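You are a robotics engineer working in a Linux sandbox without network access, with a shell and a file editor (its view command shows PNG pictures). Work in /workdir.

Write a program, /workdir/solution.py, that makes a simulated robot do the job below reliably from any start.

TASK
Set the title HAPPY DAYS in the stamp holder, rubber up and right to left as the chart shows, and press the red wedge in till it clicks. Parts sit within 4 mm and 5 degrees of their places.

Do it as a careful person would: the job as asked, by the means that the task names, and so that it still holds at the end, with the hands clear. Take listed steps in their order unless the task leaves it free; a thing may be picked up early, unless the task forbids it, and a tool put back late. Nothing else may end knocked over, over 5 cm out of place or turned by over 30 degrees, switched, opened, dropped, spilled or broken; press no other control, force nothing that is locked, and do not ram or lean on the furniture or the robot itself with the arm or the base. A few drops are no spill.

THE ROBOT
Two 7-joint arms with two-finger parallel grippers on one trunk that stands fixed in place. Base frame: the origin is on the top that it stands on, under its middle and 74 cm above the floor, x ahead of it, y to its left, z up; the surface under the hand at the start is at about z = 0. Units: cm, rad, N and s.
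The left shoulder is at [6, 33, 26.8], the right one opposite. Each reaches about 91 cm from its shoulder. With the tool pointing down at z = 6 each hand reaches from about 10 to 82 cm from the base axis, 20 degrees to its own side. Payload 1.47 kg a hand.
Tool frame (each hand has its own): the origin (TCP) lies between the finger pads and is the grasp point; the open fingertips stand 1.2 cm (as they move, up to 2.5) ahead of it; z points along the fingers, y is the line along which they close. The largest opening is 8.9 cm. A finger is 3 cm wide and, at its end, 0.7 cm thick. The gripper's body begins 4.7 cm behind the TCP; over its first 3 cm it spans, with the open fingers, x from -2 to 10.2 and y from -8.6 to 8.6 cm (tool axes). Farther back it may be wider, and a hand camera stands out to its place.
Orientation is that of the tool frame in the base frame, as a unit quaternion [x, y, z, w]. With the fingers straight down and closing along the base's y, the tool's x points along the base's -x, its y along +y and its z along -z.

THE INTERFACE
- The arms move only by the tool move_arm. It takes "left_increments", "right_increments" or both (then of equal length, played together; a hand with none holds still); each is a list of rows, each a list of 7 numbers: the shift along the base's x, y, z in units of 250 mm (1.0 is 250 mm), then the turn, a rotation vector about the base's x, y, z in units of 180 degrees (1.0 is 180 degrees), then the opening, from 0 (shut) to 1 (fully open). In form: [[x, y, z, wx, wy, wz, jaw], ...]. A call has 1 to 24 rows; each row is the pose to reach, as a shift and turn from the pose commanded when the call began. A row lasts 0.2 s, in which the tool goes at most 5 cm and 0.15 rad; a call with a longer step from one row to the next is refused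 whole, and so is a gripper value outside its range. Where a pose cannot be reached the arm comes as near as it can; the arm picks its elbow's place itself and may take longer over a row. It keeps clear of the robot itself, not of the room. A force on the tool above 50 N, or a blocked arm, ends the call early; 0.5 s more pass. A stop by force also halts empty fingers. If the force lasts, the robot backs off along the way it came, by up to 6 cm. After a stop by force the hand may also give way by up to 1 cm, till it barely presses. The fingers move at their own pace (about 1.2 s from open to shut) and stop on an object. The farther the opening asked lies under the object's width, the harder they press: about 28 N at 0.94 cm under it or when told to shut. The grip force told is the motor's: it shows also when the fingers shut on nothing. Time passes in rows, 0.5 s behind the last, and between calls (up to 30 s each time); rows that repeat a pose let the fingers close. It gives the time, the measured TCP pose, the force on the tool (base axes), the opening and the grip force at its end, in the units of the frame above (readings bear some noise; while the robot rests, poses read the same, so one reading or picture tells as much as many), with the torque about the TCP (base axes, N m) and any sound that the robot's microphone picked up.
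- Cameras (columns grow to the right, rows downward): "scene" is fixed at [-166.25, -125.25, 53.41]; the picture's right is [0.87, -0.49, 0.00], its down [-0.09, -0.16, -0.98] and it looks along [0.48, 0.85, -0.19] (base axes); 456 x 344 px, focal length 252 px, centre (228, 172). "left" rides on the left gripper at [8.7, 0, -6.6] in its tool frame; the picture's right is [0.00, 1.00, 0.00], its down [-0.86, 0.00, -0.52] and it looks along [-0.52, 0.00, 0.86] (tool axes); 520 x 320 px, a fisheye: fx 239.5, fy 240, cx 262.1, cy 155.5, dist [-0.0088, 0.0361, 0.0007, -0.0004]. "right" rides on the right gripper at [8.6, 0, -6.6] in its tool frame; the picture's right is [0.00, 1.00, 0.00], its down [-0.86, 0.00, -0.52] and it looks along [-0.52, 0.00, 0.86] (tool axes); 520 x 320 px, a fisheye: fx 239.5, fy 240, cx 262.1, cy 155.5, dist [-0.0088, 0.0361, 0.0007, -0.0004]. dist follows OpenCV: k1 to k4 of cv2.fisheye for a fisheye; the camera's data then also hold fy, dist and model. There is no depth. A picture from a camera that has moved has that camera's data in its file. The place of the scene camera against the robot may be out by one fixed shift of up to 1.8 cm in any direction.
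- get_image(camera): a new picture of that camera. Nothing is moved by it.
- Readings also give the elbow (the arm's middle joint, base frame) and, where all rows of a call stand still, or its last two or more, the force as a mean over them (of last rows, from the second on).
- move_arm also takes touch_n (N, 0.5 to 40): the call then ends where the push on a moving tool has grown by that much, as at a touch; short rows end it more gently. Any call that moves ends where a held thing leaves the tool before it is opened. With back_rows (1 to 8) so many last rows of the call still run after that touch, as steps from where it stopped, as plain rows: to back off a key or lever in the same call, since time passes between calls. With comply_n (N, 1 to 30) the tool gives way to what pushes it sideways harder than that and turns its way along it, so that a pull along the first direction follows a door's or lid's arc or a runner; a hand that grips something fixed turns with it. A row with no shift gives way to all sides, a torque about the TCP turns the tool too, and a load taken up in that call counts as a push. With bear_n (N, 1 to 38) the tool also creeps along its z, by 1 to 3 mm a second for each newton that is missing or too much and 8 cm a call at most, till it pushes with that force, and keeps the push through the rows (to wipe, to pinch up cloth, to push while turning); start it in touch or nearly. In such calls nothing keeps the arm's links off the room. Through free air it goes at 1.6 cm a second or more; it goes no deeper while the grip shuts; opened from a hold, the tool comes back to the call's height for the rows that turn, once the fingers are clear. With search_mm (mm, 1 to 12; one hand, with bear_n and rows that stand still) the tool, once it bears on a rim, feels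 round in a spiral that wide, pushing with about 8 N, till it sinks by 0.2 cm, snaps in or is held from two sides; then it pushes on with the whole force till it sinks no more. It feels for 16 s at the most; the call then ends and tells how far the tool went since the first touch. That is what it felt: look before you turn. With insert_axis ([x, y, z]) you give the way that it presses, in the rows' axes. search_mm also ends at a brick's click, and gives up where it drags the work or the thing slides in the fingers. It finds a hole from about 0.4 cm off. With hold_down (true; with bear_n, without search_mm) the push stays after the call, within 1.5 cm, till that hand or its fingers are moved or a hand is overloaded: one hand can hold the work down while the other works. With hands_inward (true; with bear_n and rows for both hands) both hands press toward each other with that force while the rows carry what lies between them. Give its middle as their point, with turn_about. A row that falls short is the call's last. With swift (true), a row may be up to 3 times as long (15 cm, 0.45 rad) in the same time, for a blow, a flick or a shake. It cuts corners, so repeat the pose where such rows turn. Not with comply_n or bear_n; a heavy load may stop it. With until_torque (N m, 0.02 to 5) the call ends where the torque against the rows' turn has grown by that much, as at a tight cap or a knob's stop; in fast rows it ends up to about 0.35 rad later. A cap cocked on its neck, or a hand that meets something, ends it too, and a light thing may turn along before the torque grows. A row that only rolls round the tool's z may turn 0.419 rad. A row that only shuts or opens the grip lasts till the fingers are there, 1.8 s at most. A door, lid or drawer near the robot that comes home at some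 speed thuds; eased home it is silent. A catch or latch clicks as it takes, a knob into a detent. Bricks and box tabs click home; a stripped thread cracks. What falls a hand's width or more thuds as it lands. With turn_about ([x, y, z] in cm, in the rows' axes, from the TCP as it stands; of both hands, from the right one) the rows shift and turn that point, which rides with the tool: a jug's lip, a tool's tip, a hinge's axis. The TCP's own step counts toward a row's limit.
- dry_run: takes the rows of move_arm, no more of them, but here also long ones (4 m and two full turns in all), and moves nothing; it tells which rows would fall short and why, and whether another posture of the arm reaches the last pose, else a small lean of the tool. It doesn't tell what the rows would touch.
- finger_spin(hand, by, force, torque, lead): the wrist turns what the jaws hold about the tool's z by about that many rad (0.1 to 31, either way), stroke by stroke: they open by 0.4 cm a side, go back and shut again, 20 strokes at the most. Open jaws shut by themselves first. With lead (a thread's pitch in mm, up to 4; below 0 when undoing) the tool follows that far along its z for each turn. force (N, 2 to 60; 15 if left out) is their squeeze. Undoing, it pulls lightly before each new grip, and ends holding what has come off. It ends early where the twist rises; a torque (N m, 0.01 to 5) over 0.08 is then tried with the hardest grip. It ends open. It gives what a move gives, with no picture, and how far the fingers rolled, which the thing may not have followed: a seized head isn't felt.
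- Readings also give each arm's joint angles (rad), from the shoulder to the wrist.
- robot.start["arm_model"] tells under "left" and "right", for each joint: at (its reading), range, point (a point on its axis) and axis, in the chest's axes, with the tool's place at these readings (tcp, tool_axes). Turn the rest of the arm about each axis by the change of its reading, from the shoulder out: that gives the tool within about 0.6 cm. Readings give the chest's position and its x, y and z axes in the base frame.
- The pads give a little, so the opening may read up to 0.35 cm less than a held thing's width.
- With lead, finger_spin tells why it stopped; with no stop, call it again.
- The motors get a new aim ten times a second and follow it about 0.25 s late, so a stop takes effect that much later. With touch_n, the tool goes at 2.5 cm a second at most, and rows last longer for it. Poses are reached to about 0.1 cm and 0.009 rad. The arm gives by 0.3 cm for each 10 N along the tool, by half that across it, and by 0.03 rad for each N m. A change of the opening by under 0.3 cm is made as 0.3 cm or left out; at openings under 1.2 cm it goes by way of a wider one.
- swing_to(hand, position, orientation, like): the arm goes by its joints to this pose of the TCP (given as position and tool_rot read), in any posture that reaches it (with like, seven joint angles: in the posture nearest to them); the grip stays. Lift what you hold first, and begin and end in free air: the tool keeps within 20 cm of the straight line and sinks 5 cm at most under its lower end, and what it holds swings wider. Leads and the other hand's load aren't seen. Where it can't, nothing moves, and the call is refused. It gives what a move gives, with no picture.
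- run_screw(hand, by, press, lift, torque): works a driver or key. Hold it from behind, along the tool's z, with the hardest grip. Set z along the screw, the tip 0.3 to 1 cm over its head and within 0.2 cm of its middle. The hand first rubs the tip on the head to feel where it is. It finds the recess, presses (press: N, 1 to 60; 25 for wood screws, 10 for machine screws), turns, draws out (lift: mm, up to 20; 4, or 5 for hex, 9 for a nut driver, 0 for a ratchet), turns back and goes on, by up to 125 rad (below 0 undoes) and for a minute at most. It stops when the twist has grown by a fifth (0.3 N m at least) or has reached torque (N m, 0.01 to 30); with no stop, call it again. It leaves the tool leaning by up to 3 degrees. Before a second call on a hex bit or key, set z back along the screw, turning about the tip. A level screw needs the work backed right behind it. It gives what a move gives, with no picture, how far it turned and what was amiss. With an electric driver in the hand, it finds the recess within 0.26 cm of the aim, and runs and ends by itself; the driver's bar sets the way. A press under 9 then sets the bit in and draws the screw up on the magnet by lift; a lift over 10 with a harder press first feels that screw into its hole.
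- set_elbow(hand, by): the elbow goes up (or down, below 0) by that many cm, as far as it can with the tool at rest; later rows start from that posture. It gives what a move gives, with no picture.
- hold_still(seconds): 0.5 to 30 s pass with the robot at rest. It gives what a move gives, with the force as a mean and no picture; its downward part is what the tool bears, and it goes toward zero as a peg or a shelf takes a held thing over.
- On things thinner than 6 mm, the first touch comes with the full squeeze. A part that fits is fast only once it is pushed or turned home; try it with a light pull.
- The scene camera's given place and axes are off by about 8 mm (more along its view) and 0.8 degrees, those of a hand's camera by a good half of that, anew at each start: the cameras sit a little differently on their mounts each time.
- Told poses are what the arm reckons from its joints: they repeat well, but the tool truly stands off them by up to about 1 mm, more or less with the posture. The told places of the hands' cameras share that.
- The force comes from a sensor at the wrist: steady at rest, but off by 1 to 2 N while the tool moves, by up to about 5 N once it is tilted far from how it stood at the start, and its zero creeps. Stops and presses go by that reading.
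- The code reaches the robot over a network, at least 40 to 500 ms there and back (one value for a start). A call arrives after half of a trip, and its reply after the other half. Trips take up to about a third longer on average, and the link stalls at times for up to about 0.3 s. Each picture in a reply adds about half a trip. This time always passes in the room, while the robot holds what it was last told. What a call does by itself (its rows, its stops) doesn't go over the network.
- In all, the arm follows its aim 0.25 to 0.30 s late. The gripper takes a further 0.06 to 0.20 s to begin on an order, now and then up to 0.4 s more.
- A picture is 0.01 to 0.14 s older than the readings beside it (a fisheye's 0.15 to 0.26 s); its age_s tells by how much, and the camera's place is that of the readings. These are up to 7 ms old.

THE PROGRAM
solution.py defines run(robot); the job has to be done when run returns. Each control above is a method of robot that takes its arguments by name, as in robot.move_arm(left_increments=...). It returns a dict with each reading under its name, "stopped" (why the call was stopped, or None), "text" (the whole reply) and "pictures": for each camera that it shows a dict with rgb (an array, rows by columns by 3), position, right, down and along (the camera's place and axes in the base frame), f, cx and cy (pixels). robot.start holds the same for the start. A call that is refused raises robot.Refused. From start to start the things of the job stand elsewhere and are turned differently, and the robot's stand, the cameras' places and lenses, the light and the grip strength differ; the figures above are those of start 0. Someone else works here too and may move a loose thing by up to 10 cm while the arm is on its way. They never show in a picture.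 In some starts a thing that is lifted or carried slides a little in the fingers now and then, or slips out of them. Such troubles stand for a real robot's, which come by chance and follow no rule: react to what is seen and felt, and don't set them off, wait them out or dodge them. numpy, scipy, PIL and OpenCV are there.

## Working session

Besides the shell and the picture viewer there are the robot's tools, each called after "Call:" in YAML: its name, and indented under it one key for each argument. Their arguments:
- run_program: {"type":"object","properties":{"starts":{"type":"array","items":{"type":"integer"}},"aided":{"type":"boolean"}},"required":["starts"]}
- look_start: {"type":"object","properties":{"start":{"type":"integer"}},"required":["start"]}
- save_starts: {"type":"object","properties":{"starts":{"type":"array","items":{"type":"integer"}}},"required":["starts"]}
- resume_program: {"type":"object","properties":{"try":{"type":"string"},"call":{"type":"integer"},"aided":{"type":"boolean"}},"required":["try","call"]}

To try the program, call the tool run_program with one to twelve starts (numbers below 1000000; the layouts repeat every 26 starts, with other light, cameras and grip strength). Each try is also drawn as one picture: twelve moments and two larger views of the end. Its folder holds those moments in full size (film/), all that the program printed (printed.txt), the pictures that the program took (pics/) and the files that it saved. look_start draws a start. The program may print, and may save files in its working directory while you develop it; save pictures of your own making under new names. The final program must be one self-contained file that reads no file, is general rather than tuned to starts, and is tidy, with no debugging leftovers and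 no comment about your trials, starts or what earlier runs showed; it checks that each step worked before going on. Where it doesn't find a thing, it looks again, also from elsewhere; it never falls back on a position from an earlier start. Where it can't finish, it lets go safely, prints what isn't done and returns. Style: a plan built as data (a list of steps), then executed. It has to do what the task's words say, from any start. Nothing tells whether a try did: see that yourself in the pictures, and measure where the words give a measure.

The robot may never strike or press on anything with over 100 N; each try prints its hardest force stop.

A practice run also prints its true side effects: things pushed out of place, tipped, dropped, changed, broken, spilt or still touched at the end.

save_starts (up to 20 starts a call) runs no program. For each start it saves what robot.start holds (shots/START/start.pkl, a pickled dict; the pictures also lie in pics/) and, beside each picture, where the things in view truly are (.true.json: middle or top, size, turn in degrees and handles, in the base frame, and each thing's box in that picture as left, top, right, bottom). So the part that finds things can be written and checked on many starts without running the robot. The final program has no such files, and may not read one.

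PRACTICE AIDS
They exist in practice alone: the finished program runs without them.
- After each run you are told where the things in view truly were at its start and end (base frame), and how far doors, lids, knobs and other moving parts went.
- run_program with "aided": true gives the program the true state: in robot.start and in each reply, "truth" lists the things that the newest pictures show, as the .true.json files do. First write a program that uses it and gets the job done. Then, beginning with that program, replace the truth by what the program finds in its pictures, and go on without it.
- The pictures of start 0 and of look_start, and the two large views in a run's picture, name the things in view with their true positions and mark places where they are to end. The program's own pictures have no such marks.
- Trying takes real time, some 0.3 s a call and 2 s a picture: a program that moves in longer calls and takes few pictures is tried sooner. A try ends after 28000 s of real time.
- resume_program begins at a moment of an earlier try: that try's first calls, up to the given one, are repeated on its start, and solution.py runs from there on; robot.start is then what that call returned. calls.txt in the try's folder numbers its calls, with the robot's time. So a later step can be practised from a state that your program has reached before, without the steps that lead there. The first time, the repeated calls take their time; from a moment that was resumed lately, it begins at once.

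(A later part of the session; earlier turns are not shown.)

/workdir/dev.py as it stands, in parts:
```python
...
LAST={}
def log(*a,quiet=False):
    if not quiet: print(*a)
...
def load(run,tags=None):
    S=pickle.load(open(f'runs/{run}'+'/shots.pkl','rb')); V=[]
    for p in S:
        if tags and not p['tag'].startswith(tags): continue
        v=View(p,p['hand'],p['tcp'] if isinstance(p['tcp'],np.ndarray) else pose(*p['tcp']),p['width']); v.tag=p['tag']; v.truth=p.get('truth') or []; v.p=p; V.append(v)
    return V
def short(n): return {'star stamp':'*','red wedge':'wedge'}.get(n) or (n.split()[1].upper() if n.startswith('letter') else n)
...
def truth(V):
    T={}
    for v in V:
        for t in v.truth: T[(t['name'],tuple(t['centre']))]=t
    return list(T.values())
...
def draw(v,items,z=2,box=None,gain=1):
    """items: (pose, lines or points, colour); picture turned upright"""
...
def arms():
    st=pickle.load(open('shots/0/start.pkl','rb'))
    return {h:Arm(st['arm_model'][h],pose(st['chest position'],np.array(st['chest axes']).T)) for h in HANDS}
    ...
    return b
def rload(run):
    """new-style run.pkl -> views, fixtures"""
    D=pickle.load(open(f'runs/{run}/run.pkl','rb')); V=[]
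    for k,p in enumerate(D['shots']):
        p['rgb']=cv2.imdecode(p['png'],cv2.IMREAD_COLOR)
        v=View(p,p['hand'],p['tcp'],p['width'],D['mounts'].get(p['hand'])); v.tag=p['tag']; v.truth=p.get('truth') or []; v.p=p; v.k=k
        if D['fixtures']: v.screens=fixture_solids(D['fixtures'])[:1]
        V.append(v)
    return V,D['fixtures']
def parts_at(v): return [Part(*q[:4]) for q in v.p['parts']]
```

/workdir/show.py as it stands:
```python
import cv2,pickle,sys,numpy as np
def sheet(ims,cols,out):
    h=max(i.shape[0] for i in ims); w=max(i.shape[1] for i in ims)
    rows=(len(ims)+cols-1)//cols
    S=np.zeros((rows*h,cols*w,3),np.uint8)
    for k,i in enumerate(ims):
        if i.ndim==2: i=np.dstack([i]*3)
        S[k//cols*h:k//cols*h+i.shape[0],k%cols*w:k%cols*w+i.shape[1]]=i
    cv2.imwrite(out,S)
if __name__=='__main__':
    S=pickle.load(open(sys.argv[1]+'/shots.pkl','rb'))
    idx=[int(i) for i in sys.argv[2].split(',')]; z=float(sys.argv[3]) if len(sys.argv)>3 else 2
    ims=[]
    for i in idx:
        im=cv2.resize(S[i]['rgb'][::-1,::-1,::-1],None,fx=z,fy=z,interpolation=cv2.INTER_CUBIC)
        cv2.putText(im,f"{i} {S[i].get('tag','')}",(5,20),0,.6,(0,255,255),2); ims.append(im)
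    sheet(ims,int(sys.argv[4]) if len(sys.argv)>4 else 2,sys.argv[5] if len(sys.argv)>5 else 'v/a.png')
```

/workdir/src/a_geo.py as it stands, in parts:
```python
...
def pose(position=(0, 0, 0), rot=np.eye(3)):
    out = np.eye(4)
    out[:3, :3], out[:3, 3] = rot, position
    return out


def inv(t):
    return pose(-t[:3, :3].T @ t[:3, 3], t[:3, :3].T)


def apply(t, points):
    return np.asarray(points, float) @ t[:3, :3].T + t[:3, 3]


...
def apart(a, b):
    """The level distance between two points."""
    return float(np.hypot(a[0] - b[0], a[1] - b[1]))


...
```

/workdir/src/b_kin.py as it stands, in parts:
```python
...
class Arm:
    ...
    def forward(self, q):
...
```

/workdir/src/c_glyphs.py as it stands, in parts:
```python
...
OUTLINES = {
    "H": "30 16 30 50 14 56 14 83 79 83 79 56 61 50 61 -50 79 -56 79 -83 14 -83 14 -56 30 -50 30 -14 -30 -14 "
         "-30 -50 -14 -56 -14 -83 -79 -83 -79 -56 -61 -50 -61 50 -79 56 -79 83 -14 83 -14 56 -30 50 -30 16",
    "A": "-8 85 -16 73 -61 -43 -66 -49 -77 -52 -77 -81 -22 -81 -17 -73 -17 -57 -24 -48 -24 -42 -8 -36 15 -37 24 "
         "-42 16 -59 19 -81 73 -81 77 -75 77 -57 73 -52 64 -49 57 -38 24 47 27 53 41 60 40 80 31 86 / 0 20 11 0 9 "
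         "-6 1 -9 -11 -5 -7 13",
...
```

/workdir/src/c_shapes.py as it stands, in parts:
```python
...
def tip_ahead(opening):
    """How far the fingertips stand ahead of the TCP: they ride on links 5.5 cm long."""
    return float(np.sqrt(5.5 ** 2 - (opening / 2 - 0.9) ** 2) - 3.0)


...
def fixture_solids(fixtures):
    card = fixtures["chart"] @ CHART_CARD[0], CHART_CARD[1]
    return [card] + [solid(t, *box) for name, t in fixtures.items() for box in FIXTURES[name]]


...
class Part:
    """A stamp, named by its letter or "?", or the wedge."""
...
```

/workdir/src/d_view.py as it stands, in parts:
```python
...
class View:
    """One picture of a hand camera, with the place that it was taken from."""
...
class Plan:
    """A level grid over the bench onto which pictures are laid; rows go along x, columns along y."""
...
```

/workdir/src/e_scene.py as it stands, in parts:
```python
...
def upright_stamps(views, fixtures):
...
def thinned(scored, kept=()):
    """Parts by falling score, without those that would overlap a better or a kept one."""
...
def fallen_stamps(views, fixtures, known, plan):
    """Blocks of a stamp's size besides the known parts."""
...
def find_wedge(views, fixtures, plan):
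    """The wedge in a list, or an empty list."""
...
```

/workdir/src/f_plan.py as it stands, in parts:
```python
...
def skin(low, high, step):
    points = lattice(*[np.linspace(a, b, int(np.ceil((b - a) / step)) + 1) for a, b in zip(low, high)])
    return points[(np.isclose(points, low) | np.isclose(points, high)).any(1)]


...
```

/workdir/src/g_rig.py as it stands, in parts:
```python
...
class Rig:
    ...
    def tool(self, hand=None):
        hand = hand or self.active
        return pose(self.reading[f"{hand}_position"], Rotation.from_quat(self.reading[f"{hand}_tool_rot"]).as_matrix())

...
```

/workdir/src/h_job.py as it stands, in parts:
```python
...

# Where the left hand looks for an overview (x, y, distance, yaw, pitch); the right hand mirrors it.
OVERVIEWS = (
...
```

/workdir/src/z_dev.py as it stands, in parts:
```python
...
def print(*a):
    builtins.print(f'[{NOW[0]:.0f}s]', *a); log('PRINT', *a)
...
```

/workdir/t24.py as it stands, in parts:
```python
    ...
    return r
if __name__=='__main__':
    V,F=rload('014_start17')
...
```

```bash
cd /workdir && cat > t25.py <<'EOF'
from dev import *
# at each blocked descent: nearest true neighbour's points in the tool frame (height above tip, distance outside pad)
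for run,cases in (('015_start4',[(14,(32.45,25.42,6.34)),(17,(32.3,25.29,6.35)),(20,(32.52,25.27,6.33)),(23,(32.52,25.34,6.36))]),
                  ('015_start7',[(24,(32.45,-27.62,6.35)),(27,(32.38,-27.68,6.37)),(30,(32.44,-27.72,6.32)),(33,(32.53,-27.72,6.34))]),
                  ('015_start21',[(38,(16.66,10.73,4.25)),(42,(16.7,10.72,3.51))])):
    V,F=rload(run)
    for k,at in cases:
        v=V[k]; T=pose(at,v.tool[:3,:3]); out=[]
        for p in parts_at(v):
            if 1.5<apart(p.at,at)<6.5:
                P=apply(inv(T)@p.pose,skin(-p.size/2,p.size/2,.1)); h=tip_ahead(v.opening)-P[:,2]; o=np.abs(P[:,1])-v.opening/2
                m=(h>0)&(np.abs(P[:,0])<1.7)
                if m.any():
                    i=np.argmin(np.where(m,o-.47*h,9)); out.append((p.name,'h',round(h[i],2),'out',round(o[i],2),'x',round(P[i,0],2)))
        print(run,k,'pitch',round(np.degrees(np.arcsin(T[2,0]))),[' '.join(map(str,o)) for o in out])
V,F=rload('015_start7'); a=draw(V[24],[],1.5); V,F=rload('015_start21'); b=draw(V[38],[],1.5)
cv2.imwrite('o.png',np.hstack([a,b]))
EOF
python3 t25.py
```

```text
015_start4 14 pitch 0 ['A h 0.79 out 1.14 x -0.51']
015_start4 17 pitch 0 ['A h 0.78 out 0.96 x 0.37']
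015_start4 20 pitch 0 ['A h 0.8 out 1.17 x -0.4']
015_start4 23 pitch 0 ['A h 0.76 out 1.19 x 0.33']
015_start7 24 pitch 0 ['A h 0.79 out 1.17 x -1.65']
015_start7 27 pitch 0 ['A h 0.75 out 1.0 x 1.64']
015_start7 30 pitch 0 ['A h 0.8 out 1.09 x -1.62']
015_start7 33 pitch 0 ['A h 0.78 out 1.15 x 1.63']
015_start21 38 pitch 0 []
015_start21 42 pitch 0 []
```

View /workdir/o.png

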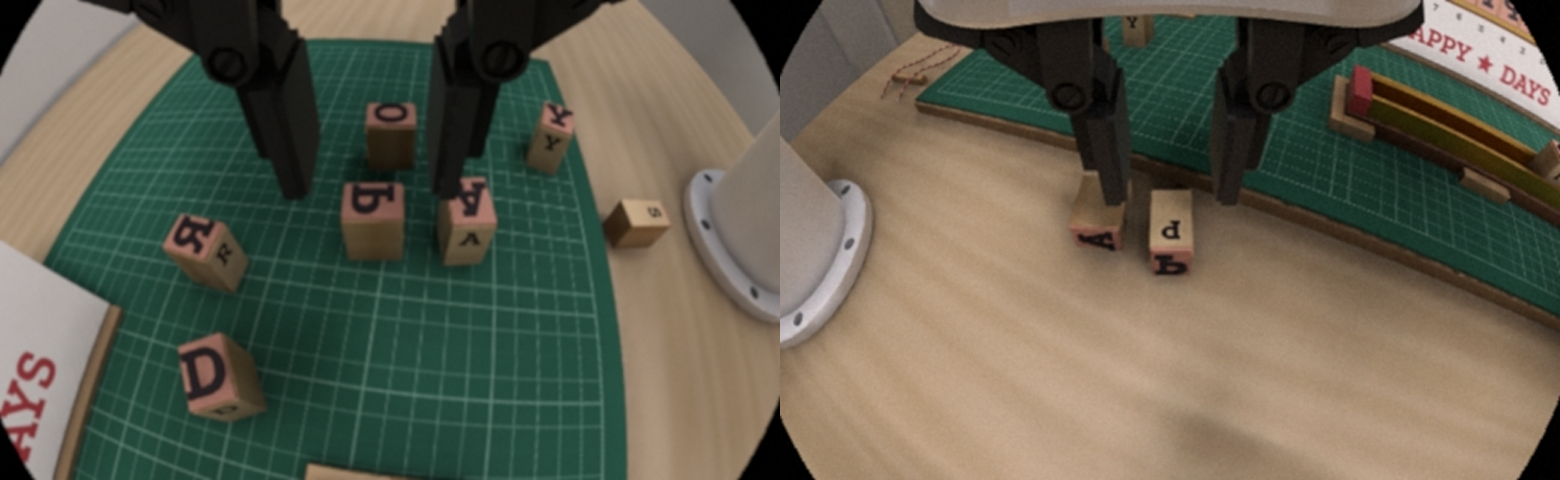

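```bash
cd /workdir && L=runs/015_start21/log.txt; grep "\] bench" $L | sed -E "s/\('[A-Z*]', \[[^]]*, (3.0|1.6)\], 1\),? ?//g" | cut -c1-300; grep -v '^   \.' $L | sed -n '/set P as number 4/,/set Y as number 5/p;/set A as number 8/,/number 9/p' | cut -c1-250
```

```text
[54s #11] bench [('wedge', [34.4, 28.1, 3.4], 0), ('?', [16.8, 10.8, 1.2], 1)] [30.49 -6.88] Counter({'A': 1, 'P': 1})
[125s #23] bench [('wedge', [34.3, 28.1, 3.0], 1), ('?', [16.7, 10.8, 1.2], 1)] [30.49 -6.88] Counter({'A': 1, 'P': 1})
[517s #81] bench [('wedge', [34.3, 28.1, 3.0], 0), ('?', [16.7, 14.6, 0.9], 1)] [30.49 -6.88] Counter({'A': 1})
[234s #34] STEP set P as number 4
[244s #37] noted [('P', [16.73, 10.74, 1.2], 113, -0.0, 1, 1)] [([-0.87, 0.75], 'P', 0.92, 0.06)] []
[244s #37] PICK P right [16.73 10.74  1.2 ] w 1.8 open 3.0 pitch 0 goal [24.5 11.1  2.6]
[249s #38] hover [-0.1  -0.01  0.  ] 0.3 [('TRUE', 'letter p stamp', [-0.03, -0.03, -0.0], 0, 90)]
[252s #38] PRINT P: the fingers did not get down beside it
[265s #41] noted [('P', [16.72, 10.74, 1.2], 113, -0.0, 1, 1)] [([-0.87, 0.75], 'P', 0.91, 0.05)] []
[265s #41] PICK P right [16.72 10.74  1.2 ] w 1.8 open 3.0 pitch 0 goal [24.5 11.1  2.6]
[273s #42] hover [-0.01 -0.02  0.  ] -2.3 [('TRUE', 'letter p stamp', [-0.11, -0.02, -0.0], 2, 90)]
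[276s #42] PRINT P: the fingers did not get down beside it
[286s #45] noted [('P', [16.79, 10.76, 1.2], 113, -0.0, 1, 1), ('?', [16.76, 14.56, 0.9], 19, -0.0, 1, 0)] [([-0.87, 0.75], 'P', 0.96, 0.09), ([-0.86, 0.77], 'A', 0.93, 0.01)] []
[286s #45] PICK P right [16.79 10.76  1.2 ] w 3.3 open 4.5 pitch 0 goal [24.5 11.1  2.6]
[296s #46] hover [-0.24 -0.06  0.  ] -0.3 [('TRUE', 'letter p stamp', [0.05, 0.01, -0.0], 0, 90)]
[303s #47] held [-0.   -0.   -0.02] 2.8 0.41 [('TRUE', 'letter p stamp', [0.01, -0.16, -0.0], 0, 90)]
[319s #50] noted [('P', [24.47, 10.96, 2.6], 113, -0.0, 1, 1)] [([-0.87, 0.87], 'P', 0.95, 0.17)] []
[319s #50] PICK P right [24.47 10.96  2.6 ] w 1.8 open 3.0 pitch -22 goal [ 38.5 -32.9   3. ]
[323s #51] hover [-0.01 -0.    0.  ] 0.9 [('TRUE', 'letter p stamp', [-0.06, -0.06, -0.0], 0, 90)]
[335s #52] held [0.   0.   0.32] -1.7 1.35 [('TRUE', 'letter p stamp', [-0.04, 0.05, -0.05], 0, 0)]
[359s #54] noted [('P', [38.49, -32.88, 3.05], 24, 1.0, 1, 1)]  []
[359s #54] PICK P right [ 38.49 -32.88   3.05] w 2.4 open 3.6 pitch 0 goal [30.5 -9.7  4.2]
[365s #55] hover [-0.07 -0.    0.  ] -0.7 [('TRUE', 'letter p stamp', [0.08, -0.02, -0.05], 0, 0)]
[376s #56] held [ 0.   -0.    0.03] -0.4 1.21 [('TRUE', 'letter p stamp', [0.07, -0.05, -0.01], 0, 0)]
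[381s #56] lowered 0.06
[388s #57] after [ 0.1  -0.03  0.  ] [('TRUE', 'letter p stamp', [0.02, -0.17, 0.0], 0, 0)]
[388s #57] STEP set Y as number 5
[460s #66] STEP set A as number 8
[469s #69] noted []  []
[517s #81] bench [('wedge', [34.3, 28.1, 3.0], 0), ('R', [39.5, -25.9, 3.0], 1), ('V', [25.5, 20.1, 3.0], 1), ('Y', [23.6, -33.1, 3.0], 1), ('O', [32.5, -33.9, 3.0], 1), ('B', [32.4, 9.1, 3.0], 1), ('S', [21.0, -27.5, 3.0], 1), ('?', [16.7, 14.6, 0.9
[541s #84] noted [('?', [16.69, 14.54, 0.9], 18, -0.0, 1, 1)] [([-0.37, 0.0], 'H', 0.0, 0.0), ([-0.32, 0.0], 'H', 0.0, 0.0), ([-0.66, 0.0], 'H', 0.0, 0.0), ([-0.77, 0.0], 'H', 0.0, 0.0), ([0.0, -0.8], 'H', 0.0, 0.0), ([-0.88, 0.84], 'A', 0.96, 0.04)]
[541s #84] PICK ? right [16.69 14.54  0.9 ] w 2.4 open 3.6 pitch 0 goal [24.5 13.1  2.3]
[564s #85] hover [-0.11 -0.05  0.  ] 0.1 [('TRUE', 'letter a stamp', [0.02, 0.01, -0.0], 180, 90)]
[587s #88] noted [('A', [24.51, 13.17, 2.3], -133, -0.0, 1, 1)] [([-0.87, 0.87], 'A', 0.96, 0.07)] []
[587s #88] PICK A right [24.51 13.17  2.3 ] w 2.4 open 3.6 pitch -22 goal [24.5  9.1  3.1]
[591s #89] hover [-0.11 -0.02  0.  ] 0.0 [('TRUE', 'letter a stamp', [0.0, -0.06, -0.0], -29, 90)]
[604s #90] held [ 0.   -0.    0.31] 1.4 1.44 [('TRUE', 'letter a stamp', [0.03, 0.04, 0.06], 0, 0)]
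[626s #92] noted [('A', [24.46, 9.17, 3.05], -118, 1.0, 1, 1)]  []
[626s #92] PICK A right [24.46  9.17  3.05] w 2.4 open 3.6 pitch 0 goal [30.5 -2.5  4.2]
[632s #93] refused 0 False it found no way there; nothing moved [21.09 18.43 17.44] -70 [ 1.34  0.43  0.    1.6  -0.14  1.32 -0.53] every row is in reach
[635s #93] refused 0 True it found no way there; nothing moved [21.09 18.43 17.44] -70 [ 1.34  0.43  0.    1.6  -0.14  1.32 -0.53] every row is in reach
[635s #93] refused 13 False it found no way there; nothing moved [21.09 18.43 17.44] -70 [ 1.34  0.43  0.    1.6  -0.14  1.32 -0.53] every row is in reach
[638s #93] refused 13 True it found no way there; nothing moved [21.09 18.43 17.44] -70 [ 1.34  0.43  0.    1.6  -0.14  1.32 -0.53] every row is in reach
[638s #93] refused 17 False it found no way there; nothing moved [21.09 18.43 17.44] -70 [ 1.34  0.43  0.    1.6  -0.14  1.32 -0.53] every row is in reach
[640s #93] refused 17 True it found no way there; nothing moved [21.09 18.43 17.44] -70 [ 1.34  0.43  0.    1.6  -0.14  1.32 -0.53] every row is in reach
[640s #93] refused 21 False it found no way there; nothing moved [21.09 18.43 21.  ] -70 [ 1.34  0.4   0.    1.54 -0.13  1.41 -0.54] right hand would fall short: row 5, 6 (row 5: the arm would meet the other arm; short by 1.2 cm and 0.017 rad; no cle
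[642s #93] refused 21 True it found no way there; nothing moved [21.09 18.43 21.  ] -70 [ 1.34  0.4   0.    1.54 -0.13  1.41 -0.54] right hand would fall short: row 5, 6 (row 5: the arm would meet the other arm; short by 1.2 cm and 0.017 rad; no clea
[644s #93] refused 26 False it found no way there; nothing moved [21.09 18.43 26.  ] -70 [ 1.35  0.39  0.    1.42 -0.13  1.54 -0.56] right hand would fall short: row 5, 6 (row 5: the arm would meet the other arm; short by 1.9 cm and 0.035 rad; no cle
[646s #93] refused 26 True it found no way there; nothing moved [21.09 18.43 26.  ] -70 [ 1.35  0.39  0.    1.42 -0.13  1.54 -0.56] right hand would fall short: row 5, 6 (row 5: the arm would meet the other arm; short by 1.9 cm and 0.035 rad; no clea
[648s #93] refused 32 False it found no way there; nothing moved [21.09 18.43 32.  ] -70 [ 1.35  0.41  0.    1.22 -0.13  1.72 -0.58] right hand would fall short: row 5, 6 (row 5: the arm would meet the other arm; short by 3.8 cm and 0.07 rad; no clea
[650s #93] refused 32 True it found no way there; nothing moved [21.09 18.43 32.  ] -70 [ 1.35  0.41  0.    1.22 -0.13  1.72 -0.58] right hand would fall short: row 5, 6 (row 5: the arm would meet the other arm; short by 3.8 cm and 0.07 rad; no clear
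[657s #95] noted [('A', [24.19, 1.4, 3.05], -153, 1.0, 1, 1), ('B', [32.47, 9.08, 3.05], -86, 1.0, 1, 1), ('V', [25.46, 20.12, 3.05], -92, 1.0, 1, 1)] [([-0.44, 0.0], 'H', 0.0, 0.0)] []
[657s #95] PRINT A: it is no longer where it was seen
[657s #95] PICK A right [24.19  1.4   3.05] w 2.4 open 3.6 pitch 0 goal [30.5 -2.5  4.2]
[665s #96] hover [ 0.05 -0.05  0.  ] 2.2 [('TRUE', 'letter a stamp', [-0.04, -0.04, -0.05], -1, 0)]
[673s #97] held [-0.    0.   -0.03] 1.4 1.12 [('TRUE', 'letter a stamp', [-0.0, -0.04, 0.08], -1, 0)]
[679s #97] lowered -0.0
[686s #98] after [0.12 0.01 0.  ] [('TRUE', 'letter a stamp', [0.01, -0.07, 0.0], 0, 0)]
[686s #98] STEP set Y as number 9
```

```bash
cd /workdir && L=runs/015_start21/log.txt; sed -n '1,/refused/p' $L | grep " l \[" | tail -2 | cut -c1-200; sed -n '/626s #92\] PICK/,/657s/p' $L | grep "^   \." | cut -c1-160 | (head -5; tail -6); grep refused runs/015_start22/log.txt runs/015_start7/log.txt | cut -c1-400 | cut -d: -f2-; python3 - <<'EOF'
from dev import *
A=arms()
for h,q in (('left',[1.75,-.19,0,2.13,0,1.2,0]),('right',[1.34,.4,0,1.54,-.13,1.41,-.54])): print(A[h].forward(q)[1].round(1).tolist())
EOF
```

```text
   . [547s #84] travel l [33.87, 53.36, 24.4] F [-0.3, -0.1, -0.2] w 8.84 q [-0.9, -0.5, 0.2, 2.4, 0.2, 1.2, -0.7]  
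   . [549s #84] travel l [-1.15, 74.36, 26.74] F [-0.3, -0.1, -0.1] w 8.84 q [-1.7, -0.2, -0.1, 2.1, -0.0, 1.2, 0.0]  
   . [628s #92] set_jaws r [22.6, 5.36, 12.91] F [-0.2, 0.6, -0.3] w 3.59 q [1.8, -0.2, -0.7, 2.6, -0.3, 0.5, -2.9]  
   . [632s #92] travel r [24.78, 9.92, 9.75] F [-0.5, 0.5, 0.1] w 3.59 q [1.2, 0.2, -0.0, 2.2, 0.0, 0.7, 0.1]  
   . [632s #93] confirm A 0.2
   . [634s #93] travel r [26.1, -4.38, 21.06] F [-0.1, 0.7, 0.2] w 3.59 q [1.0, -0.4, -0.0, 2.5, -0.0, 1.1, 0.1]  
   . [635s #93] travel r [26.08, -4.33, 21.01] F [-0.3, 0.4, 0.1] w 3.59 q [1.0, -0.4, -0.0, 2.5, -0.0, 1.1, -0.5]  
[378s #44] refused 0 True it found no way there; nothing moved [26.06  4.35 21.  ] -40 [ 0.96 -0.39  0.    2.48  0.    1.05 -2.89] every row is in reach
[380s #44] refused 13 True it found no way there; nothing moved [26.06  4.35 21.  ] -44 [ 0.96 -0.39  0.    2.48  0.    1.05 -2.95] every row is in reach
[382s #44] refused 17 True it found no way there; nothing moved [26.06  4.35 21.  ] -46 [ 0.96 -0.39  0.    2.48  0.    1.05 -2.98] every row is in reach
[384s #44] refused 21 True it found no way there; nothing moved [26.06  4.35 21.  ] -47 [ 0.96 -0.39  0.    2.48  0.    1.05 -3.01] every row is in reach
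[386s #44] refused 26 True it found no way there; nothing moved [26.06  4.35 26.  ] -49 [ 0.96 -0.43  0.    2.36  0.    1.21 -3.03] every row is in reach
[437s #48] refused 0 False it found no way there; nothing moved [ 20.97 -15.11   7.99] -177 [ 1.7   0.59  0.    1.99 -1.22  1.33  2.58] every row is in reach
[441s #51] refused 0 False it found no way there; nothing moved [22.23 11.44  7.98] -191 [ 1.67  0.58  0.    2.02 -1.12  1.39  2.61] every row is in reach
[[6.0, 33.0, 26.8], [6.0, 33.0, 26.8], [7.0, 38.4, 55.6], [6.1, 33.4, 56.5], [-0.1, -0.8, 51.4], [-0.1, -0.8, 51.4], [-1.5, -8.3, 41.7]]
[[6.0, -33.0, 26.8], [6.0, -33.0, 26.8], [8.6, -21.9, 53.8], [9.7, -17.2, 51.7], [17.7, 16.6, 46.6], [17.7, 16.6, 46.6], [20.0, 21.7, 35.6]]
```

```bash
cd /workdir && grep -B3 -A12 "378s #44\] refused" runs/015_start22/log.txt | grep -v refused | cut -c1-150 | head -8; grep -A4 "386s #44\] refused" runs/015_start22/log.txt | tail -4| cut -c1-150;  echo; grep -v '^   \.' runs/015_start4/log.txt | sed -n '/stopped on its way/,/STEP/p;/set Y as number 9/,$p' | sed -E "s/\('[A-Z*]', \[[^]]*, (3.0|1.6)\], 1\),? ?//g" | cut -c1-220 | head -22
```

```text
   . [375s #44] glide l [11.65, -20.19, 3.37] F [0.4, -0.3, 0.0] w 4.49 q [0.8, 0.6, 0.7, 2.0, -0.6, 0.8, -2.8]  
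   . [377s #44] set_jaws l [11.66, -20.18, 3.36] F [0.3, -0.1, 0.0] w 3.29 q [0.8, 0.6, 0.7, 2.0, -0.6, 0.8, -2.8]  
   . [378s #44] glide l [11.7, -20.22, 9.09] F [0.3, -0.5, -0.4] w 3.29 q [0.8, 0.5, 0.8, 1.9, -0.5, 0.9, -2.9]  
   . [380s #44] glide l [11.72, -20.12, 13.0] F [0.3, -0.1, -0.2] w 3.29 q [0.7, 0.4, 0.8, 1.9, -0.4, 1.0, -2.9]  
   . [382s #44] glide l [11.68, -20.17, 16.99] F [0.2, -0.3, -0.4] w 3.29 q [0.7, 0.4, 0.9, 1.9, -0.3, 1.0, -3.0]  
   . [384s #44] glide l [11.72, -20.17, 20.96] F [0.5, -0.2, -0.4] w 3.29 q [0.7, 0.3, 0.9, 1.8, -0.3, 1.1, -3.0]  
   . [386s #44] glide l [11.74, -20.19, 26.03] F [0.5, -0.5, -0.4] w 3.29 q [0.7, 0.3, 0.9, 1.7, -0.2, 1.3, -3.0]  
   . [389s #44] glide l [11.71, -20.13, 31.76] F [0.3, -0.2, -0.5] w 3.29 q [0.4, 0.9, 1.7, 1.5, -0.9, 1.7, -2.6]  
   . [389s #44] glide l [11.71, -20.13, 31.76] F [0.3, -0.2, -0.5] w 3.29 q [0.4, 0.9, 1.7, 1.5, -0.9, 1.7, -2.6]  
   . [392s #44] travel l [26.04, 4.36, 32.04] F [0.6, -0.6, -0.3] w 3.29 q [1.0, -0.4, -0.0, 2.2, 0.0, 1.4, -3.0]  
   . [400s #44] travel l [26.04, 4.34, 31.99] F [0.1, -0.3, -0.5] w 3.29 q [0.9, -0.4, 0.1, 2.2, 0.0, 1.4, 2.8]  
   . [402s #44] travel l [23.54, -14.88, 31.97] F [0.3, -0.2, -0.7] w 3.29 q [1.1, 0.1, 0.1, 1.7, -0.0, 1.4, 2.9]  

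[348s #45] PRINT *: the arm was stopped on its way
[358s #48] noted [('wedge', [46.14, 28.08, 2.95], 32, 1.0, 0, 0), ('*', [43.09, 22.05, 3.05], 42, 1.0, 1, 1), ('B', [32.49, 18.97, 3.05], -87, 1.0, 1, 1), ('V', [25.41, 29.98, 3.05], -90, 1.0, 1, 1)] [([-0.21, 0.0], 'H',
[358s #48] PICK * left [43.09 22.05  3.05] w 2.4 open 3.6 pitch 0 goal [30.5  3.7  4.2]
[364s #49] hover [0.1  0.04 0.  ] -0.1 [('TRUE', 'star stamp', [-0.19, 0.01, -0.05], 0, 0)]
[376s #50] held [-0.    0.    0.01] 2.2 1.18 [('TRUE', 'star stamp', [0.01, 0.1, 0.0], 0, 0)]
[381s #50] lowered 0.05
[388s #51] after [ 0.14 -0.11  0.  ] [('TRUE', 'star stamp', [-0.05, -0.0, 0.0], 0, 0)]
[388s #51] STEP set D as number 7
[464s #61] STEP set Y as number 9
[471s #63] noted []  []
[529s #75] bench [('wedge', [46.2, 28.1, 3.0], 1), ('?', [17.4, -29.0, 0.9], 0)] [30.55  2.95] Counter({'Y': 1})
[543s #77] noted [] [([-0.57, 0.0], 'H', 0.0, 0.0), ([-0.78, 0.0], 'H', 0.0, 0.0)] []
[585s #89] bench [('wedge', [46.2, 28.0, 3.5], 1), ('?', [39.5, -15.9, 3.0], 1), ('?', [17.4, -29.0, 0.9], 0)] [30.55  2.95] Counter({'Y': 1})
[611s #92] noted [('R', [39.47, -16.03, 3.05], -95, 1.0, 1, 1)] [([-0.61, 0.0], 'H', 0.0, 0.0), ([-0.52, 0.0], 'H', 0.0, 0.0), ([-0.69, 0.0], 'H', 0.0, 0.0)] []
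[617s #94] noted []  []
[676s #106] bench [('wedge', [46.3, 28.1, 3.2], 0), ('?', [17.3, -28.9, 0.9], 1)] [30.55  2.95] Counter({'Y': 1})
[690s #108] noted [] [([-0.61, 0.0], 'H', 0.0, 0.0), ([-0.78, 0.0], 'H', 0.0, 0.0)] []
[735s #120] bench [('wedge', [46.2, 28.0, 3.1], 1), ('?', [17.4, -29.0, 0.9], 1)] [30.55  2.95] Counter({'Y': 1})
[755s #122] noted [] [([-0.6, 0.0], 'H', 0.0, 0.0), ([-0.76, 0.0], 'H', 0.0, 0.0)] []
[815s #134] bench [('wedge', [46.2, 28.1, 3.0], 1), ('?', [17.3, -29.0, 0.9], 1)] [30.55  2.95] Counter({'Y': 1})
[829s #136] noted [] [([-0.6, 0.0], 'H', 0.0, 0.0), ([-0.8, 0.0], 'H', 0.0, 0.0)] []
[874s #148] bench [('wedge', [46.2, 27.9, 3.2], 1), ('?', [17.4, -29.0, 0.9], 1)] [30.55  2.95] Counter({'Y': 1})
```

```bash
cd /workdir && grep -v '^   \.' runs/015_start7/log.txt | sed -n '/set A as number 8/,$p' | sed -E "s/\('[A-Z*]', \[[^]]*, (3.0|1.6)\], 1\),? ?//g; s/letter //; s/ stamp//" | cut -c1-190; echo;  grep -v '^   \.' runs/015_start17/log.txt | sed -n '/put the wedge/,$p' | sed -E "s/\('[A-Z*]', \[[^]]*, (3.0|1.6)\], 1\),? ?//g" | cut -c1-200 | head -24
```

```text
[601s #66] STEP set A as number 8
[601s #66] PICK A left [ 28.76 -29.1    3.05] w 2.4 open 3.6 pitch 0 goal [30.5 -2.6  4.2]
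[628s #67] hover [-0.  0.  0.] -0.2 [('TRUE', 'a', [-0.06, 0.0, -0.05], -1, 0)]
[642s #68] held [-0.    0.    0.06] -0.7 1.22 [('TRUE', 'a', [0.01, -0.01, 0.02], 0, 0)]
[648s #68] lowered 0.02
[656s #69] after [ 0.1  -0.04  0.  ] [('TRUE', 'a', [-0.0, -0.06, 0.0], 0, 0)]
[656s #69] STEP set Y as number 9
[656s #69] PICK Y left [ 23.65 -35.68   3.05] w 2.4 open 3.6 pitch 0 goal [30.5 -0.8  4.2]
[662s #70] hover [ 0.09 -0.04  0.  ] -0.8 [('TRUE', 'y', [-0.04, 0.02, -0.05], 0, 0)]
[673s #71] held [ 0.   -0.   -0.02] 0.4 1.21 [('TRUE', 'y', [0.01, 0.02, -0.08], 0, 0)]
[679s #71] lowered 0.1
[688s #72] after [ 0.11 -0.02  0.  ] [('TRUE', 'y', [-0.01, -0.06, 0.0], 0, 0)]
[688s #72] STEP set S as number 10
[695s #74] noted []  []
[765s #86] bench [('wedge', [43.7, 25.8, 3.0], 1), ('?', [30.5, 1.2, 3.4], 1)] [30.5  -6.99] Counter({'S': 1})
[786s #89] noted [('?', [30.55, 0.63, 4.2], 91, 1.0, 0, 1)] [([0.8, -0.63], 'H', -0.21, 0.01), ([0.8, -0.63], 'H', -0.21, 0.01), ([0.05, 0.0], 'Y', 0.24, 0.0)] []
[786s #89] PICK ? right [30.55  0.63  4.2 ] w 2.4 open 3.6 pitch 0 goal [24.5  9.   3. ]
[796s #90] hover [-0.05 -0.22  0.  ] -1.0 []
[824s #93] noted [('Y', [24.43, 7.04, 3.05], -89, 1.0, 1, 1)]  []
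[877s #105] bench [('wedge', [43.9, 25.8, 3.0], 1), ('?', [30.5, 1.2, 3.4], 1), ('?', [17.9, -31.9, 1.2], 1)] [30.5  -6.99] Counter({'S': 1})
[899s #108] noted [] [([0.85, -0.87], 'H', -0.2, 0.03), ([-0.68, 0.0], 'H', 0.0, 0.0), ([-0.55, 0.0], 'H', 0.0, 0.0), ([-0.61, 0.0], 'H', 0.0, 0.0)] []
[910s #110] noted [('?', [18.06, -31.9, 1.2], 101, -0.0, 1, 1)] [([-0.91, 0.0], 'H', 0.0, 0.0)] []
[910s #110] PICK ? left [ 18.06 -31.9    1.2 ] w 1.8 open 3.0 pitch -12 goal [ 30.5 -27.    2.6]
[916s #111] hover [-0.15 -0.01  0.  ] -0.5 [('TRUE', 's', [-0.01, 0.01, -0.0], 0, 90)]
[946s #114] noted [('S', [30.53, -27.06, 2.6], 56, -0.0, 1, 1)] [([-0.83, 0.86], 'S', 0.9, 0.07)] []
[946s #114] PICK S left [ 30.53 -27.06   2.6 ] w 1.8 open 3.0 pitch -22 goal [ 30.5 -27.    3.1]
[951s #115] hover [-0.15  0.03  0.  ] -0.1 [('TRUE', 's', [0.02, 0.03, -0.0], 0, 90)]
[966s #116] held [ 0.    0.   -0.15] -0.1 1.4 [('TRUE', 's', [0.03, -0.01, -0.05], 0, 0)]
[985s #118] noted [('S', [30.57, -27.07, 3.05], -123, 1.0, 1, 1)]  []
[985s #118] PICK S left [ 30.57 -27.07   3.05] w 2.4 open 3.6 pitch 0 goal [30.5  1.   4.2]
[993s #119] hover [-0.02  0.03  0.  ] -1.9 [('TRUE', 's', [-0.05, 0.04, -0.05], 1, 0)]
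[1002s #120] held [ 0.   -0.    0.05] -1.1 1.18 [('TRUE', 's', [-0.01, 0.04, -0.04], 0, 0)]
[1008s #120] lowered 0.04
[1017s #121] after [ 0.6  -0.02  0.  ] [('TRUE', 's', [-0.01, -0.56, 0.0], 0, 0)]
[1017s #121] PRINT S: it doesn't stand in its place
[1026s #123] noted [] [([-0.71, 0.0], 'H', 0.0, 0.0)] []
[1026s #123] PRINT Stopped: S could not be set. Not done: set S as number 10; put the wedge in behind the row; press the wedge in till it clicks; check the finished row
[1031s #123] END cpu 63

[450s #47] STEP put the wedge in behind the row
[463s #50] noted [('wedge', [33.74, 19.78, 2.0], 111, -0.0, 1, 1)]  [0.68, 0.66, 0.68, 0.65, 1.29, 1.36]
[533s #62] bench [('wedge', [33.8, 19.8, 2.0], 0), ] [25.53 -1.99] Counter()
[553s #65] noted [('wedge', [33.74, 19.81, 2.0], 110, -0.0, 1, 1)]  [0.66, 0.6, 0.63, 0.63, 1.13, 1.31]
[553s #65] PICK wedge right [33.74 19.81  2.  ] w 2.3 open 3.5 pitch -28 goal [39.5 29.9  3. ]
[560s #66] hover [-0.04  0.12  0.  ] 1.5 [('TRUE', 'red wedge', [-0.0, -0.13, 0.0], 0, 90)]
[560s #66] PRINT wedge: there is no room for the fingers
[619s #78] bench [('wedge', [33.8, 19.7, 2.0], 0), ] [25.53 -1.99] Counter()
[641s #81] noted [('wedge', [33.72, 19.82, 2.0], 112, -0.0, 1, 1)]  [0.66, 0.61, 0.65, 0.67, 1.13, 1.37]
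[711s #93] bench [('wedge', [33.8, 19.8, 2.0], 0), ] [25.53 -1.99] Counter()
[732s #96] noted [('wedge', [33.81, 19.72, 2.08], -48, -0.1, 1, 1)]  [0.71, 0.64, 0.62, 0.63, 1.32, 1.28]
[732s #96] PICK wedge left [33.81 19.72  2.08] w 2.3 open 3.0 pitch -34 goal [39.5 29.9  3. ]
[755s #97] hover [ 0.08 -0.29  0.  ] 2.1 [('TRUE', 'red wedge', [-0.19, 0.37, -0.08], 158, 90)]
[770s #98] held [-0.    0.   -0.12] 10.2 1.19 [('TRUE', 'red wedge', [-0.07, 0.01, 0.3], -178, 175)]
[791s #101] noted [('wedge', [39.44, 29.83, 2.95], 65, -1.0, 0, 1)]  [1.03, 1.03, 0.75, 0.73, 0.56, 0.49]
[791s #101] PICK wedge left [39.44 29.83  2.95] w 1.2 open 2.4 pitch -22 goal [39.5 29.9  2.6]
[797s #102] hover [0.11 0.13 0.  ] 2.5 [('TRUE', 'red wedge', [-0.05, -0.07, 0.05], 177, 180)]
[816s #103] held [-0.   -0.    0.02] 3.7 1.13 [('TRUE', 'red wedge', [0.0, 0.04, 0.1], 179, 90)]
[842s #106] noted [('wedge', [39.46, 29.88, 2.55], 19, 0.0, 1, 1)]  [1.05, 0.98, 1.26, 1.19, 0.7, 0.7]
[842s #106] PICK wedge left [39.46 29.88  2.55] w 1.2 open 2.4 pitch -22 goal [39.5 29.9  3. ]
[847s #107] hover [-0.03 -0.02  0.  ] 0.8 [('TRUE', 'red wedge', [0.07, 0.04, 0.05], -1, 90)]
[862s #108] held [ 0.    0.   -0.04] 2.0 1.28 [('TRUE', 'red wedge', [-0.06, -0.04, -0.04], 0, 1)]
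[881s #111] noted [('wedge', [39.6, 29.98, 2.95], 20, 1.0, 1, 1)]  [1.29, 0.94, 0.98, 0.97, 0.36, 0.61]
[881s #111] PRINT Stopped: wedge could not be set. Not done: put the wedge in behind the row; press the wedge in till it clicks; check the finished row
```

```bash
cd /workdir && cat > t26.py <<'EOF'
from dev import *
ims=[]
for run,ks,at in (('015_start4',(62,63,76,77),(17.2,-29.1,.9)),('015_start7',(73,74,109,110),(17.9,-31.9,1.2)),('015_start21',(35,36,37,67),(16.7,14.4,.9))):
    V,F=rload(run)
    ims.append(np.hstack([draw(V[k],[],2.5,(at,380,300)) for k in ks]))
cv2.imwrite('o.png',np.vstack(ims))
EOF
python3 t26.py
```

```text
(no output)
```

View /workdir/o.png

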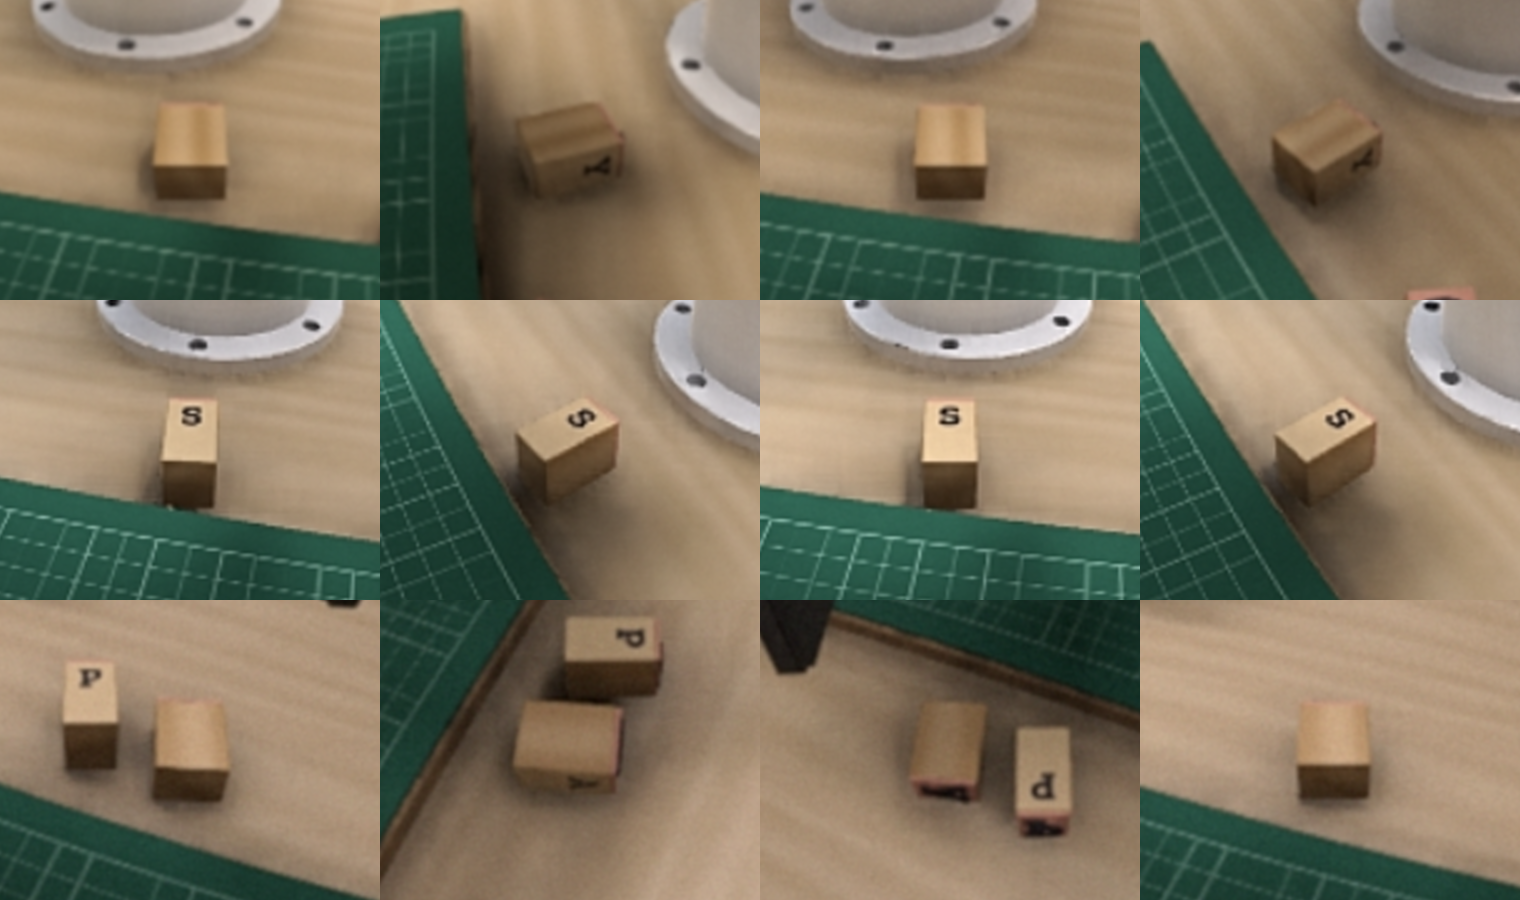

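```bash
cd /workdir && cat >> dev.py <<'EOF'
def view_sets(run):
    """groups of consecutive views that were read together, from the log"""
    import re
    V,F=rload(run); out=[]
    for l in open(f'runs/{run}/log.txt'):
        m=re.match(r'\[\d+s #(\d+)\] (bench|noted)',l)
        if m:
            k=j=int(m[1])
            while j>0 and V[j-1].tag==V[k].tag and (not out or j-1>out[-1][-1].k): j-=1
            out.append(V[j:k+1])
    return out,F
def row_at(v): return [Part(*q) for q in v.p['row']]
EOF
cat > t27.py <<'EOF'
from dev import *
from multiprocessing import Pool
def job(run):
    S,F=view_sets(run); out=[]
    for V in S:
        T=truth(V); ov=V[0].tag=='overview'
        if ov: area=Plan((2,-64),(60,64),.25); c=None
        else:
            v=V[0]; d=v.camera[:3,2]; c=v.eye+d*(2-v.eye[2])/d[2]; area=Plan(c-7,c+7,.25)
        row=row_at(V[0]); known=thinned([(0,p) for p in find_wedge(V,F,area)+upright_stamps(V,F)],row)+row
        LAST.clear(); found=fallen_stamps(V,F,known,area)
        ly=[t for t in T if short(t['name']) in OUTLINES and t['tilt']>30 and (ov or apart(t['centre'],c)<5)]
        for t in ly:
            i,j=((np.array(t['centre'][:2])-area.low)/.25).astype(int); h=LAST['busy'][max(i-4,0):i+5,max(j-4,0):j+5].max()
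            f=[q for q in LAST.get('fall',[]) if np.linalg.norm(q[0][:3,3]-t['centre'])<.4]
            ok=[p for p in found if np.linalg.norm(p.at-t['centre'])<.4]
            out.append(('T',run[4:],V[-1].k,len(V),short(t['name']),round(float(h),2),*(np.round(f[0][1:3],2).tolist() if f else ['-']),ok[0].name+str(int(ok[0].sure))+('R' if ok[0].pose[0,2]<0 else 'F') if ok else 'MISS'))
        for q in LAST.get('fall',[]):
            if q[1]>.2 and q[2]>.07 and not any(np.linalg.norm(q[0][:3,3]-t['centre'])<1.6 for t in T if short(t['name']) in OUTLINES) and thinned([(0,Part('?',q[0]))],known):
                out.append(('F',run[4:],V[-1].k,len(V),apply(inv(F['board']),q[0][:3,3]).round(1).tolist(),*np.round(q[1:3],2).tolist(),'KEPT' if any(np.linalg.norm(p.at-q[0][:3,3])<.5 for p in found) else ''))
    return out
if __name__=='__main__':
    runs=[d[5:] for a in sys.argv[1:] for d in sorted(glob.glob(f'runs/{a}*'))]
    with Pool(6) as P: R=sum(P.map(job,runs),[])
    print(' | '.join(' '.join(map(str,r[1:])) for r in R if r[0]=='T').replace('start','s'))
    Fa=sorted([r for r in R if r[0]=='F'],key=lambda r:-r[5]-r[6]); print(len(Fa),'false',sum(r[-1]=='KEPT' for r in Fa),'kept')
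    print(' | '.join(' '.join(map(str,r[1:])) for r in Fa[:14]).replace('start','s'))
EOF
nproc; export OMP_NUM_THREADS=1; time python3 t27.py 015
```

```text
2
Still running in the background as job /tmp/bash_jobs.1000/1691fb81f40d (pid 3608).
```

```bash
cd /workdir && top -bn1 | head -15; kill -- -$(cat /tmp/bash_jobs.1000/1691fb81f40d/pid); free -g
```

```text
top - 01:56:52 up  2:07,  0 users,  load average: 2.40, 2.62, 1.79
Tasks: 89 total, 4 running, 85 sleep, 0 d-sleep, 0 stopped, 0 zombie
%Cpu(s):  0.0 us, 72.9 sy,  0.0 ni,  5.7 id, 20.0 wa,  0.0 hi,  1.4 si,  0.0 st 
MiB Mem :   3984.7 total,     83.5 free,   3901.3 used,     39.8 buff/cache     
MiB Swap:      0.0 total,      0.0 free,      0.0 used.     83.5 avail Mem 

  PID USER      PR  NI    VIRT    RES    SHR S  %CPU  %MEM     TIME+ COMMAND
   50 root      20   0       0      0      0 R  95.7   0.0   3:37.89 kswapd0
 3617 agent     20   0 1609824   1.1g    524 R  49.8  28.6   2:36.79 python3.13
  440 root      20   0   26388  17280   2160 R   7.7   0.4   0:53.85 python3.13
    1 root      10 -10   65688  13764  10132 S   0.0   0.3   0:32.33 process_a+
    2 root      20   0       0      0      0 S   0.0   0.0   0:00.00 kthreadd
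    3 root      20   0       0      0      0 S   0.0   0.0   0:00.00 pool_work+
    4 root       0 -20       0      0      0 I   0.0   0.0   0:00.00 kworker/R+
    5 root       0 -20       0      0      0 I   0.0   0.0   0:00.00 kworker/R+
               total        used        free      shared  buff/cache   available
Mem:               3           1           2           0           0           2
Swap:              0           0           0
```

```bash
cd /workdir && python3 - <<'EOF'
s=open('dev.py').read()
a=s.index('def rload'); 
s=s[:a]+'''class Shots:
    """lazy list of the views of a run (new-style run.pkl)"""
    def __init__(s,run): s.D=pickle.load(open(f'runs/{run}/run.pkl','rb')); s.S=s.D['shots']
    def __len__(s): return len(s.S)
    def __getitem__(s,k):
        if isinstance(k,slice): return [s[i] for i in range(len(s))[k]]
        p=dict(s.S[k]); p['rgb']=cv2.imdecode(p['png'],cv2.IMREAD_COLOR)
        v=View(p,p['hand'],p['tcp'],p['width'],s.D['mounts'].get(p['hand'])); v.tag=p['tag']; v.truth=p.get('truth') or []; v.p=p; v.k=k
        if s.D['fixtures']: v.screens=fixture_solids(s.D['fixtures'])[:1]
        return v
def rload(run):
    V=Shots(run); return V,V.D['fixtures']
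def parts_at(v): return [Part(*q[:4]) for q in v.p['parts']]
def row_at(v): return [Part(*q) for q in v.p['row']]
def view_sets(run):
    """groups of consecutive views that were read together, from the log (generator)"""
    import re
    V,F=rload(run); out=[]
    for l in open(f'runs/{run}/log.txt'):
        m=re.match(r'\\[\\d+s #(\\d+)\\] (bench|noted)',l)
        if m:
            k=j=int(m[1])
            while j>0 and V.S[j-1]['tag']==V.S[k]['tag'] and (not out or j-1>out[-1][1]): j-=1
            out.append((j,k))
    return (V[j:k+1] for j,k in out),F
'''
open('dev.py','w').write(s)
EOF
sed -i 's/Pool(6)/Pool(2)/' t27.py; export OMP_NUM_THREADS=1; time python3 t27.py 015
```

```text
s21 11 12 P 0.5 0.52 0.2 ?1R | s21 11 12 A 0.47 - MISS | s21 23 12 P 0.48 0.5 0.19 ?0R | s21 23 12 A 0.47 - MISS | s21 37 3 P 0.39 0.54 0.22 P1R | s21 37 3 A 0.32 - MISS | s21 41 3 P 0.39 0.52 0.21 P1R | s21 41 3 A 0.32 - MISS | s21 45 3 P 0.38 0.5 0.2 P1R | s21 45 3 A 0.31 - MISS | s21 50 3 P 0.41 0.57 0.24 P1R | s21 69 3 A 0.31 - MISS | s21 81 12 A 0.41 0.42 0.19 ?1R | s21 84 3 A 0.29 0.45 0.21 ?1R | s21 88 3 A 0.37 0.56 0.27 A1R | s22 11 12 S 0.46 0.51 0.22 ?1R | s22 43 3 S 0.33 0.54 0.24 ?0R | s22 47 3 S 0.39 0.63 0.29 S1R | s4 11 12 Y 0.41 0.42 0.16 ?1R | s4 63 2 Y 0.34 - MISS | s4 75 12 Y 0.46 0.43 0.19 ?0R | s4 77 2 Y 0.36 - MISS | s4 89 12 Y 0.41 0.4 0.14 ?0R | s4 94 2 Y 0.35 - MISS | s4 106 12 Y 0.46 0.44 0.19 ?1R | s4 108 2 Y 0.36 - MISS | s4 120 12 Y 0.41 0.41 0.16 ?1R | s4 122 2 Y 0.34 - MISS | s4 134 12 Y 0.46 0.43 0.19 ?1R | s4 136 2 Y 0.36 - MISS | s4 148 12 Y 0.41 0.41 0.15 ?1R | s4 150 2 Y 0.34 - MISS | s7 11 12 P 0.43 0.43 0.18 ?0R | s7 11 12 S 0.43 0.42 0.16 ?1R | s7 45 3 P 0.29 0.38 0.2 P1R | s7 50 3 P 0.35 0.55 0.28 P1R | s7 74 2 S 0.37 - MISS | s7 86 12 S 0.47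 - MISS | s7 105 12 S 0.42 0.41 0.15 ?1R | s7 110 2 S 0.36 0.47 0.23 ?1R | s7 114 3 S 0.39 0.64 0.31 S1R
21 false 4 kept
s7 86 12 [-8.2, -6.5, 2.1] 0.59 0.2 KEPT | s7 86 12 [-8.2, -6.5, 2.1] 0.59 0.2 KEPT | s21 23 12 [8.7, -6.4, 2.8] 0.46 0.16 KEPT | s7 105 12 [-8.2, -6.5, 2.1] 0.49 0.12 KEPT | s4 75 12 [-5.6, -6.4, 2.8] 0.51 0.08  | s4 75 12 [-5.6, -6.4, 2.8] 0.51 0.08  | s4 106 12 [-5.7, -6.4, 2.8] 0.51 0.07  | s4 106 12 [-5.7, -6.4, 2.8] 0.51 0.07  | s0 11 12 [8.1, -6.6, 2.0] 0.42 0.08  | s0 11 12 [8.1, -6.6, 2.0] 0.42 0.07  | s7 89 3 [-7.5, -6.5, 2.8] 0.34 0.09  | s7 86 12 [23.9, -18.4, 1.2] 0.28 0.11  | s7 26 2 [24.8, -4.6, 1.6] 0.27 0.09  | s4 63 2 [26.3, -18.3, -0.2] 0.26 0.08 
real	2m10.417s
user	3m52.907s
sys	0m0.986s
```

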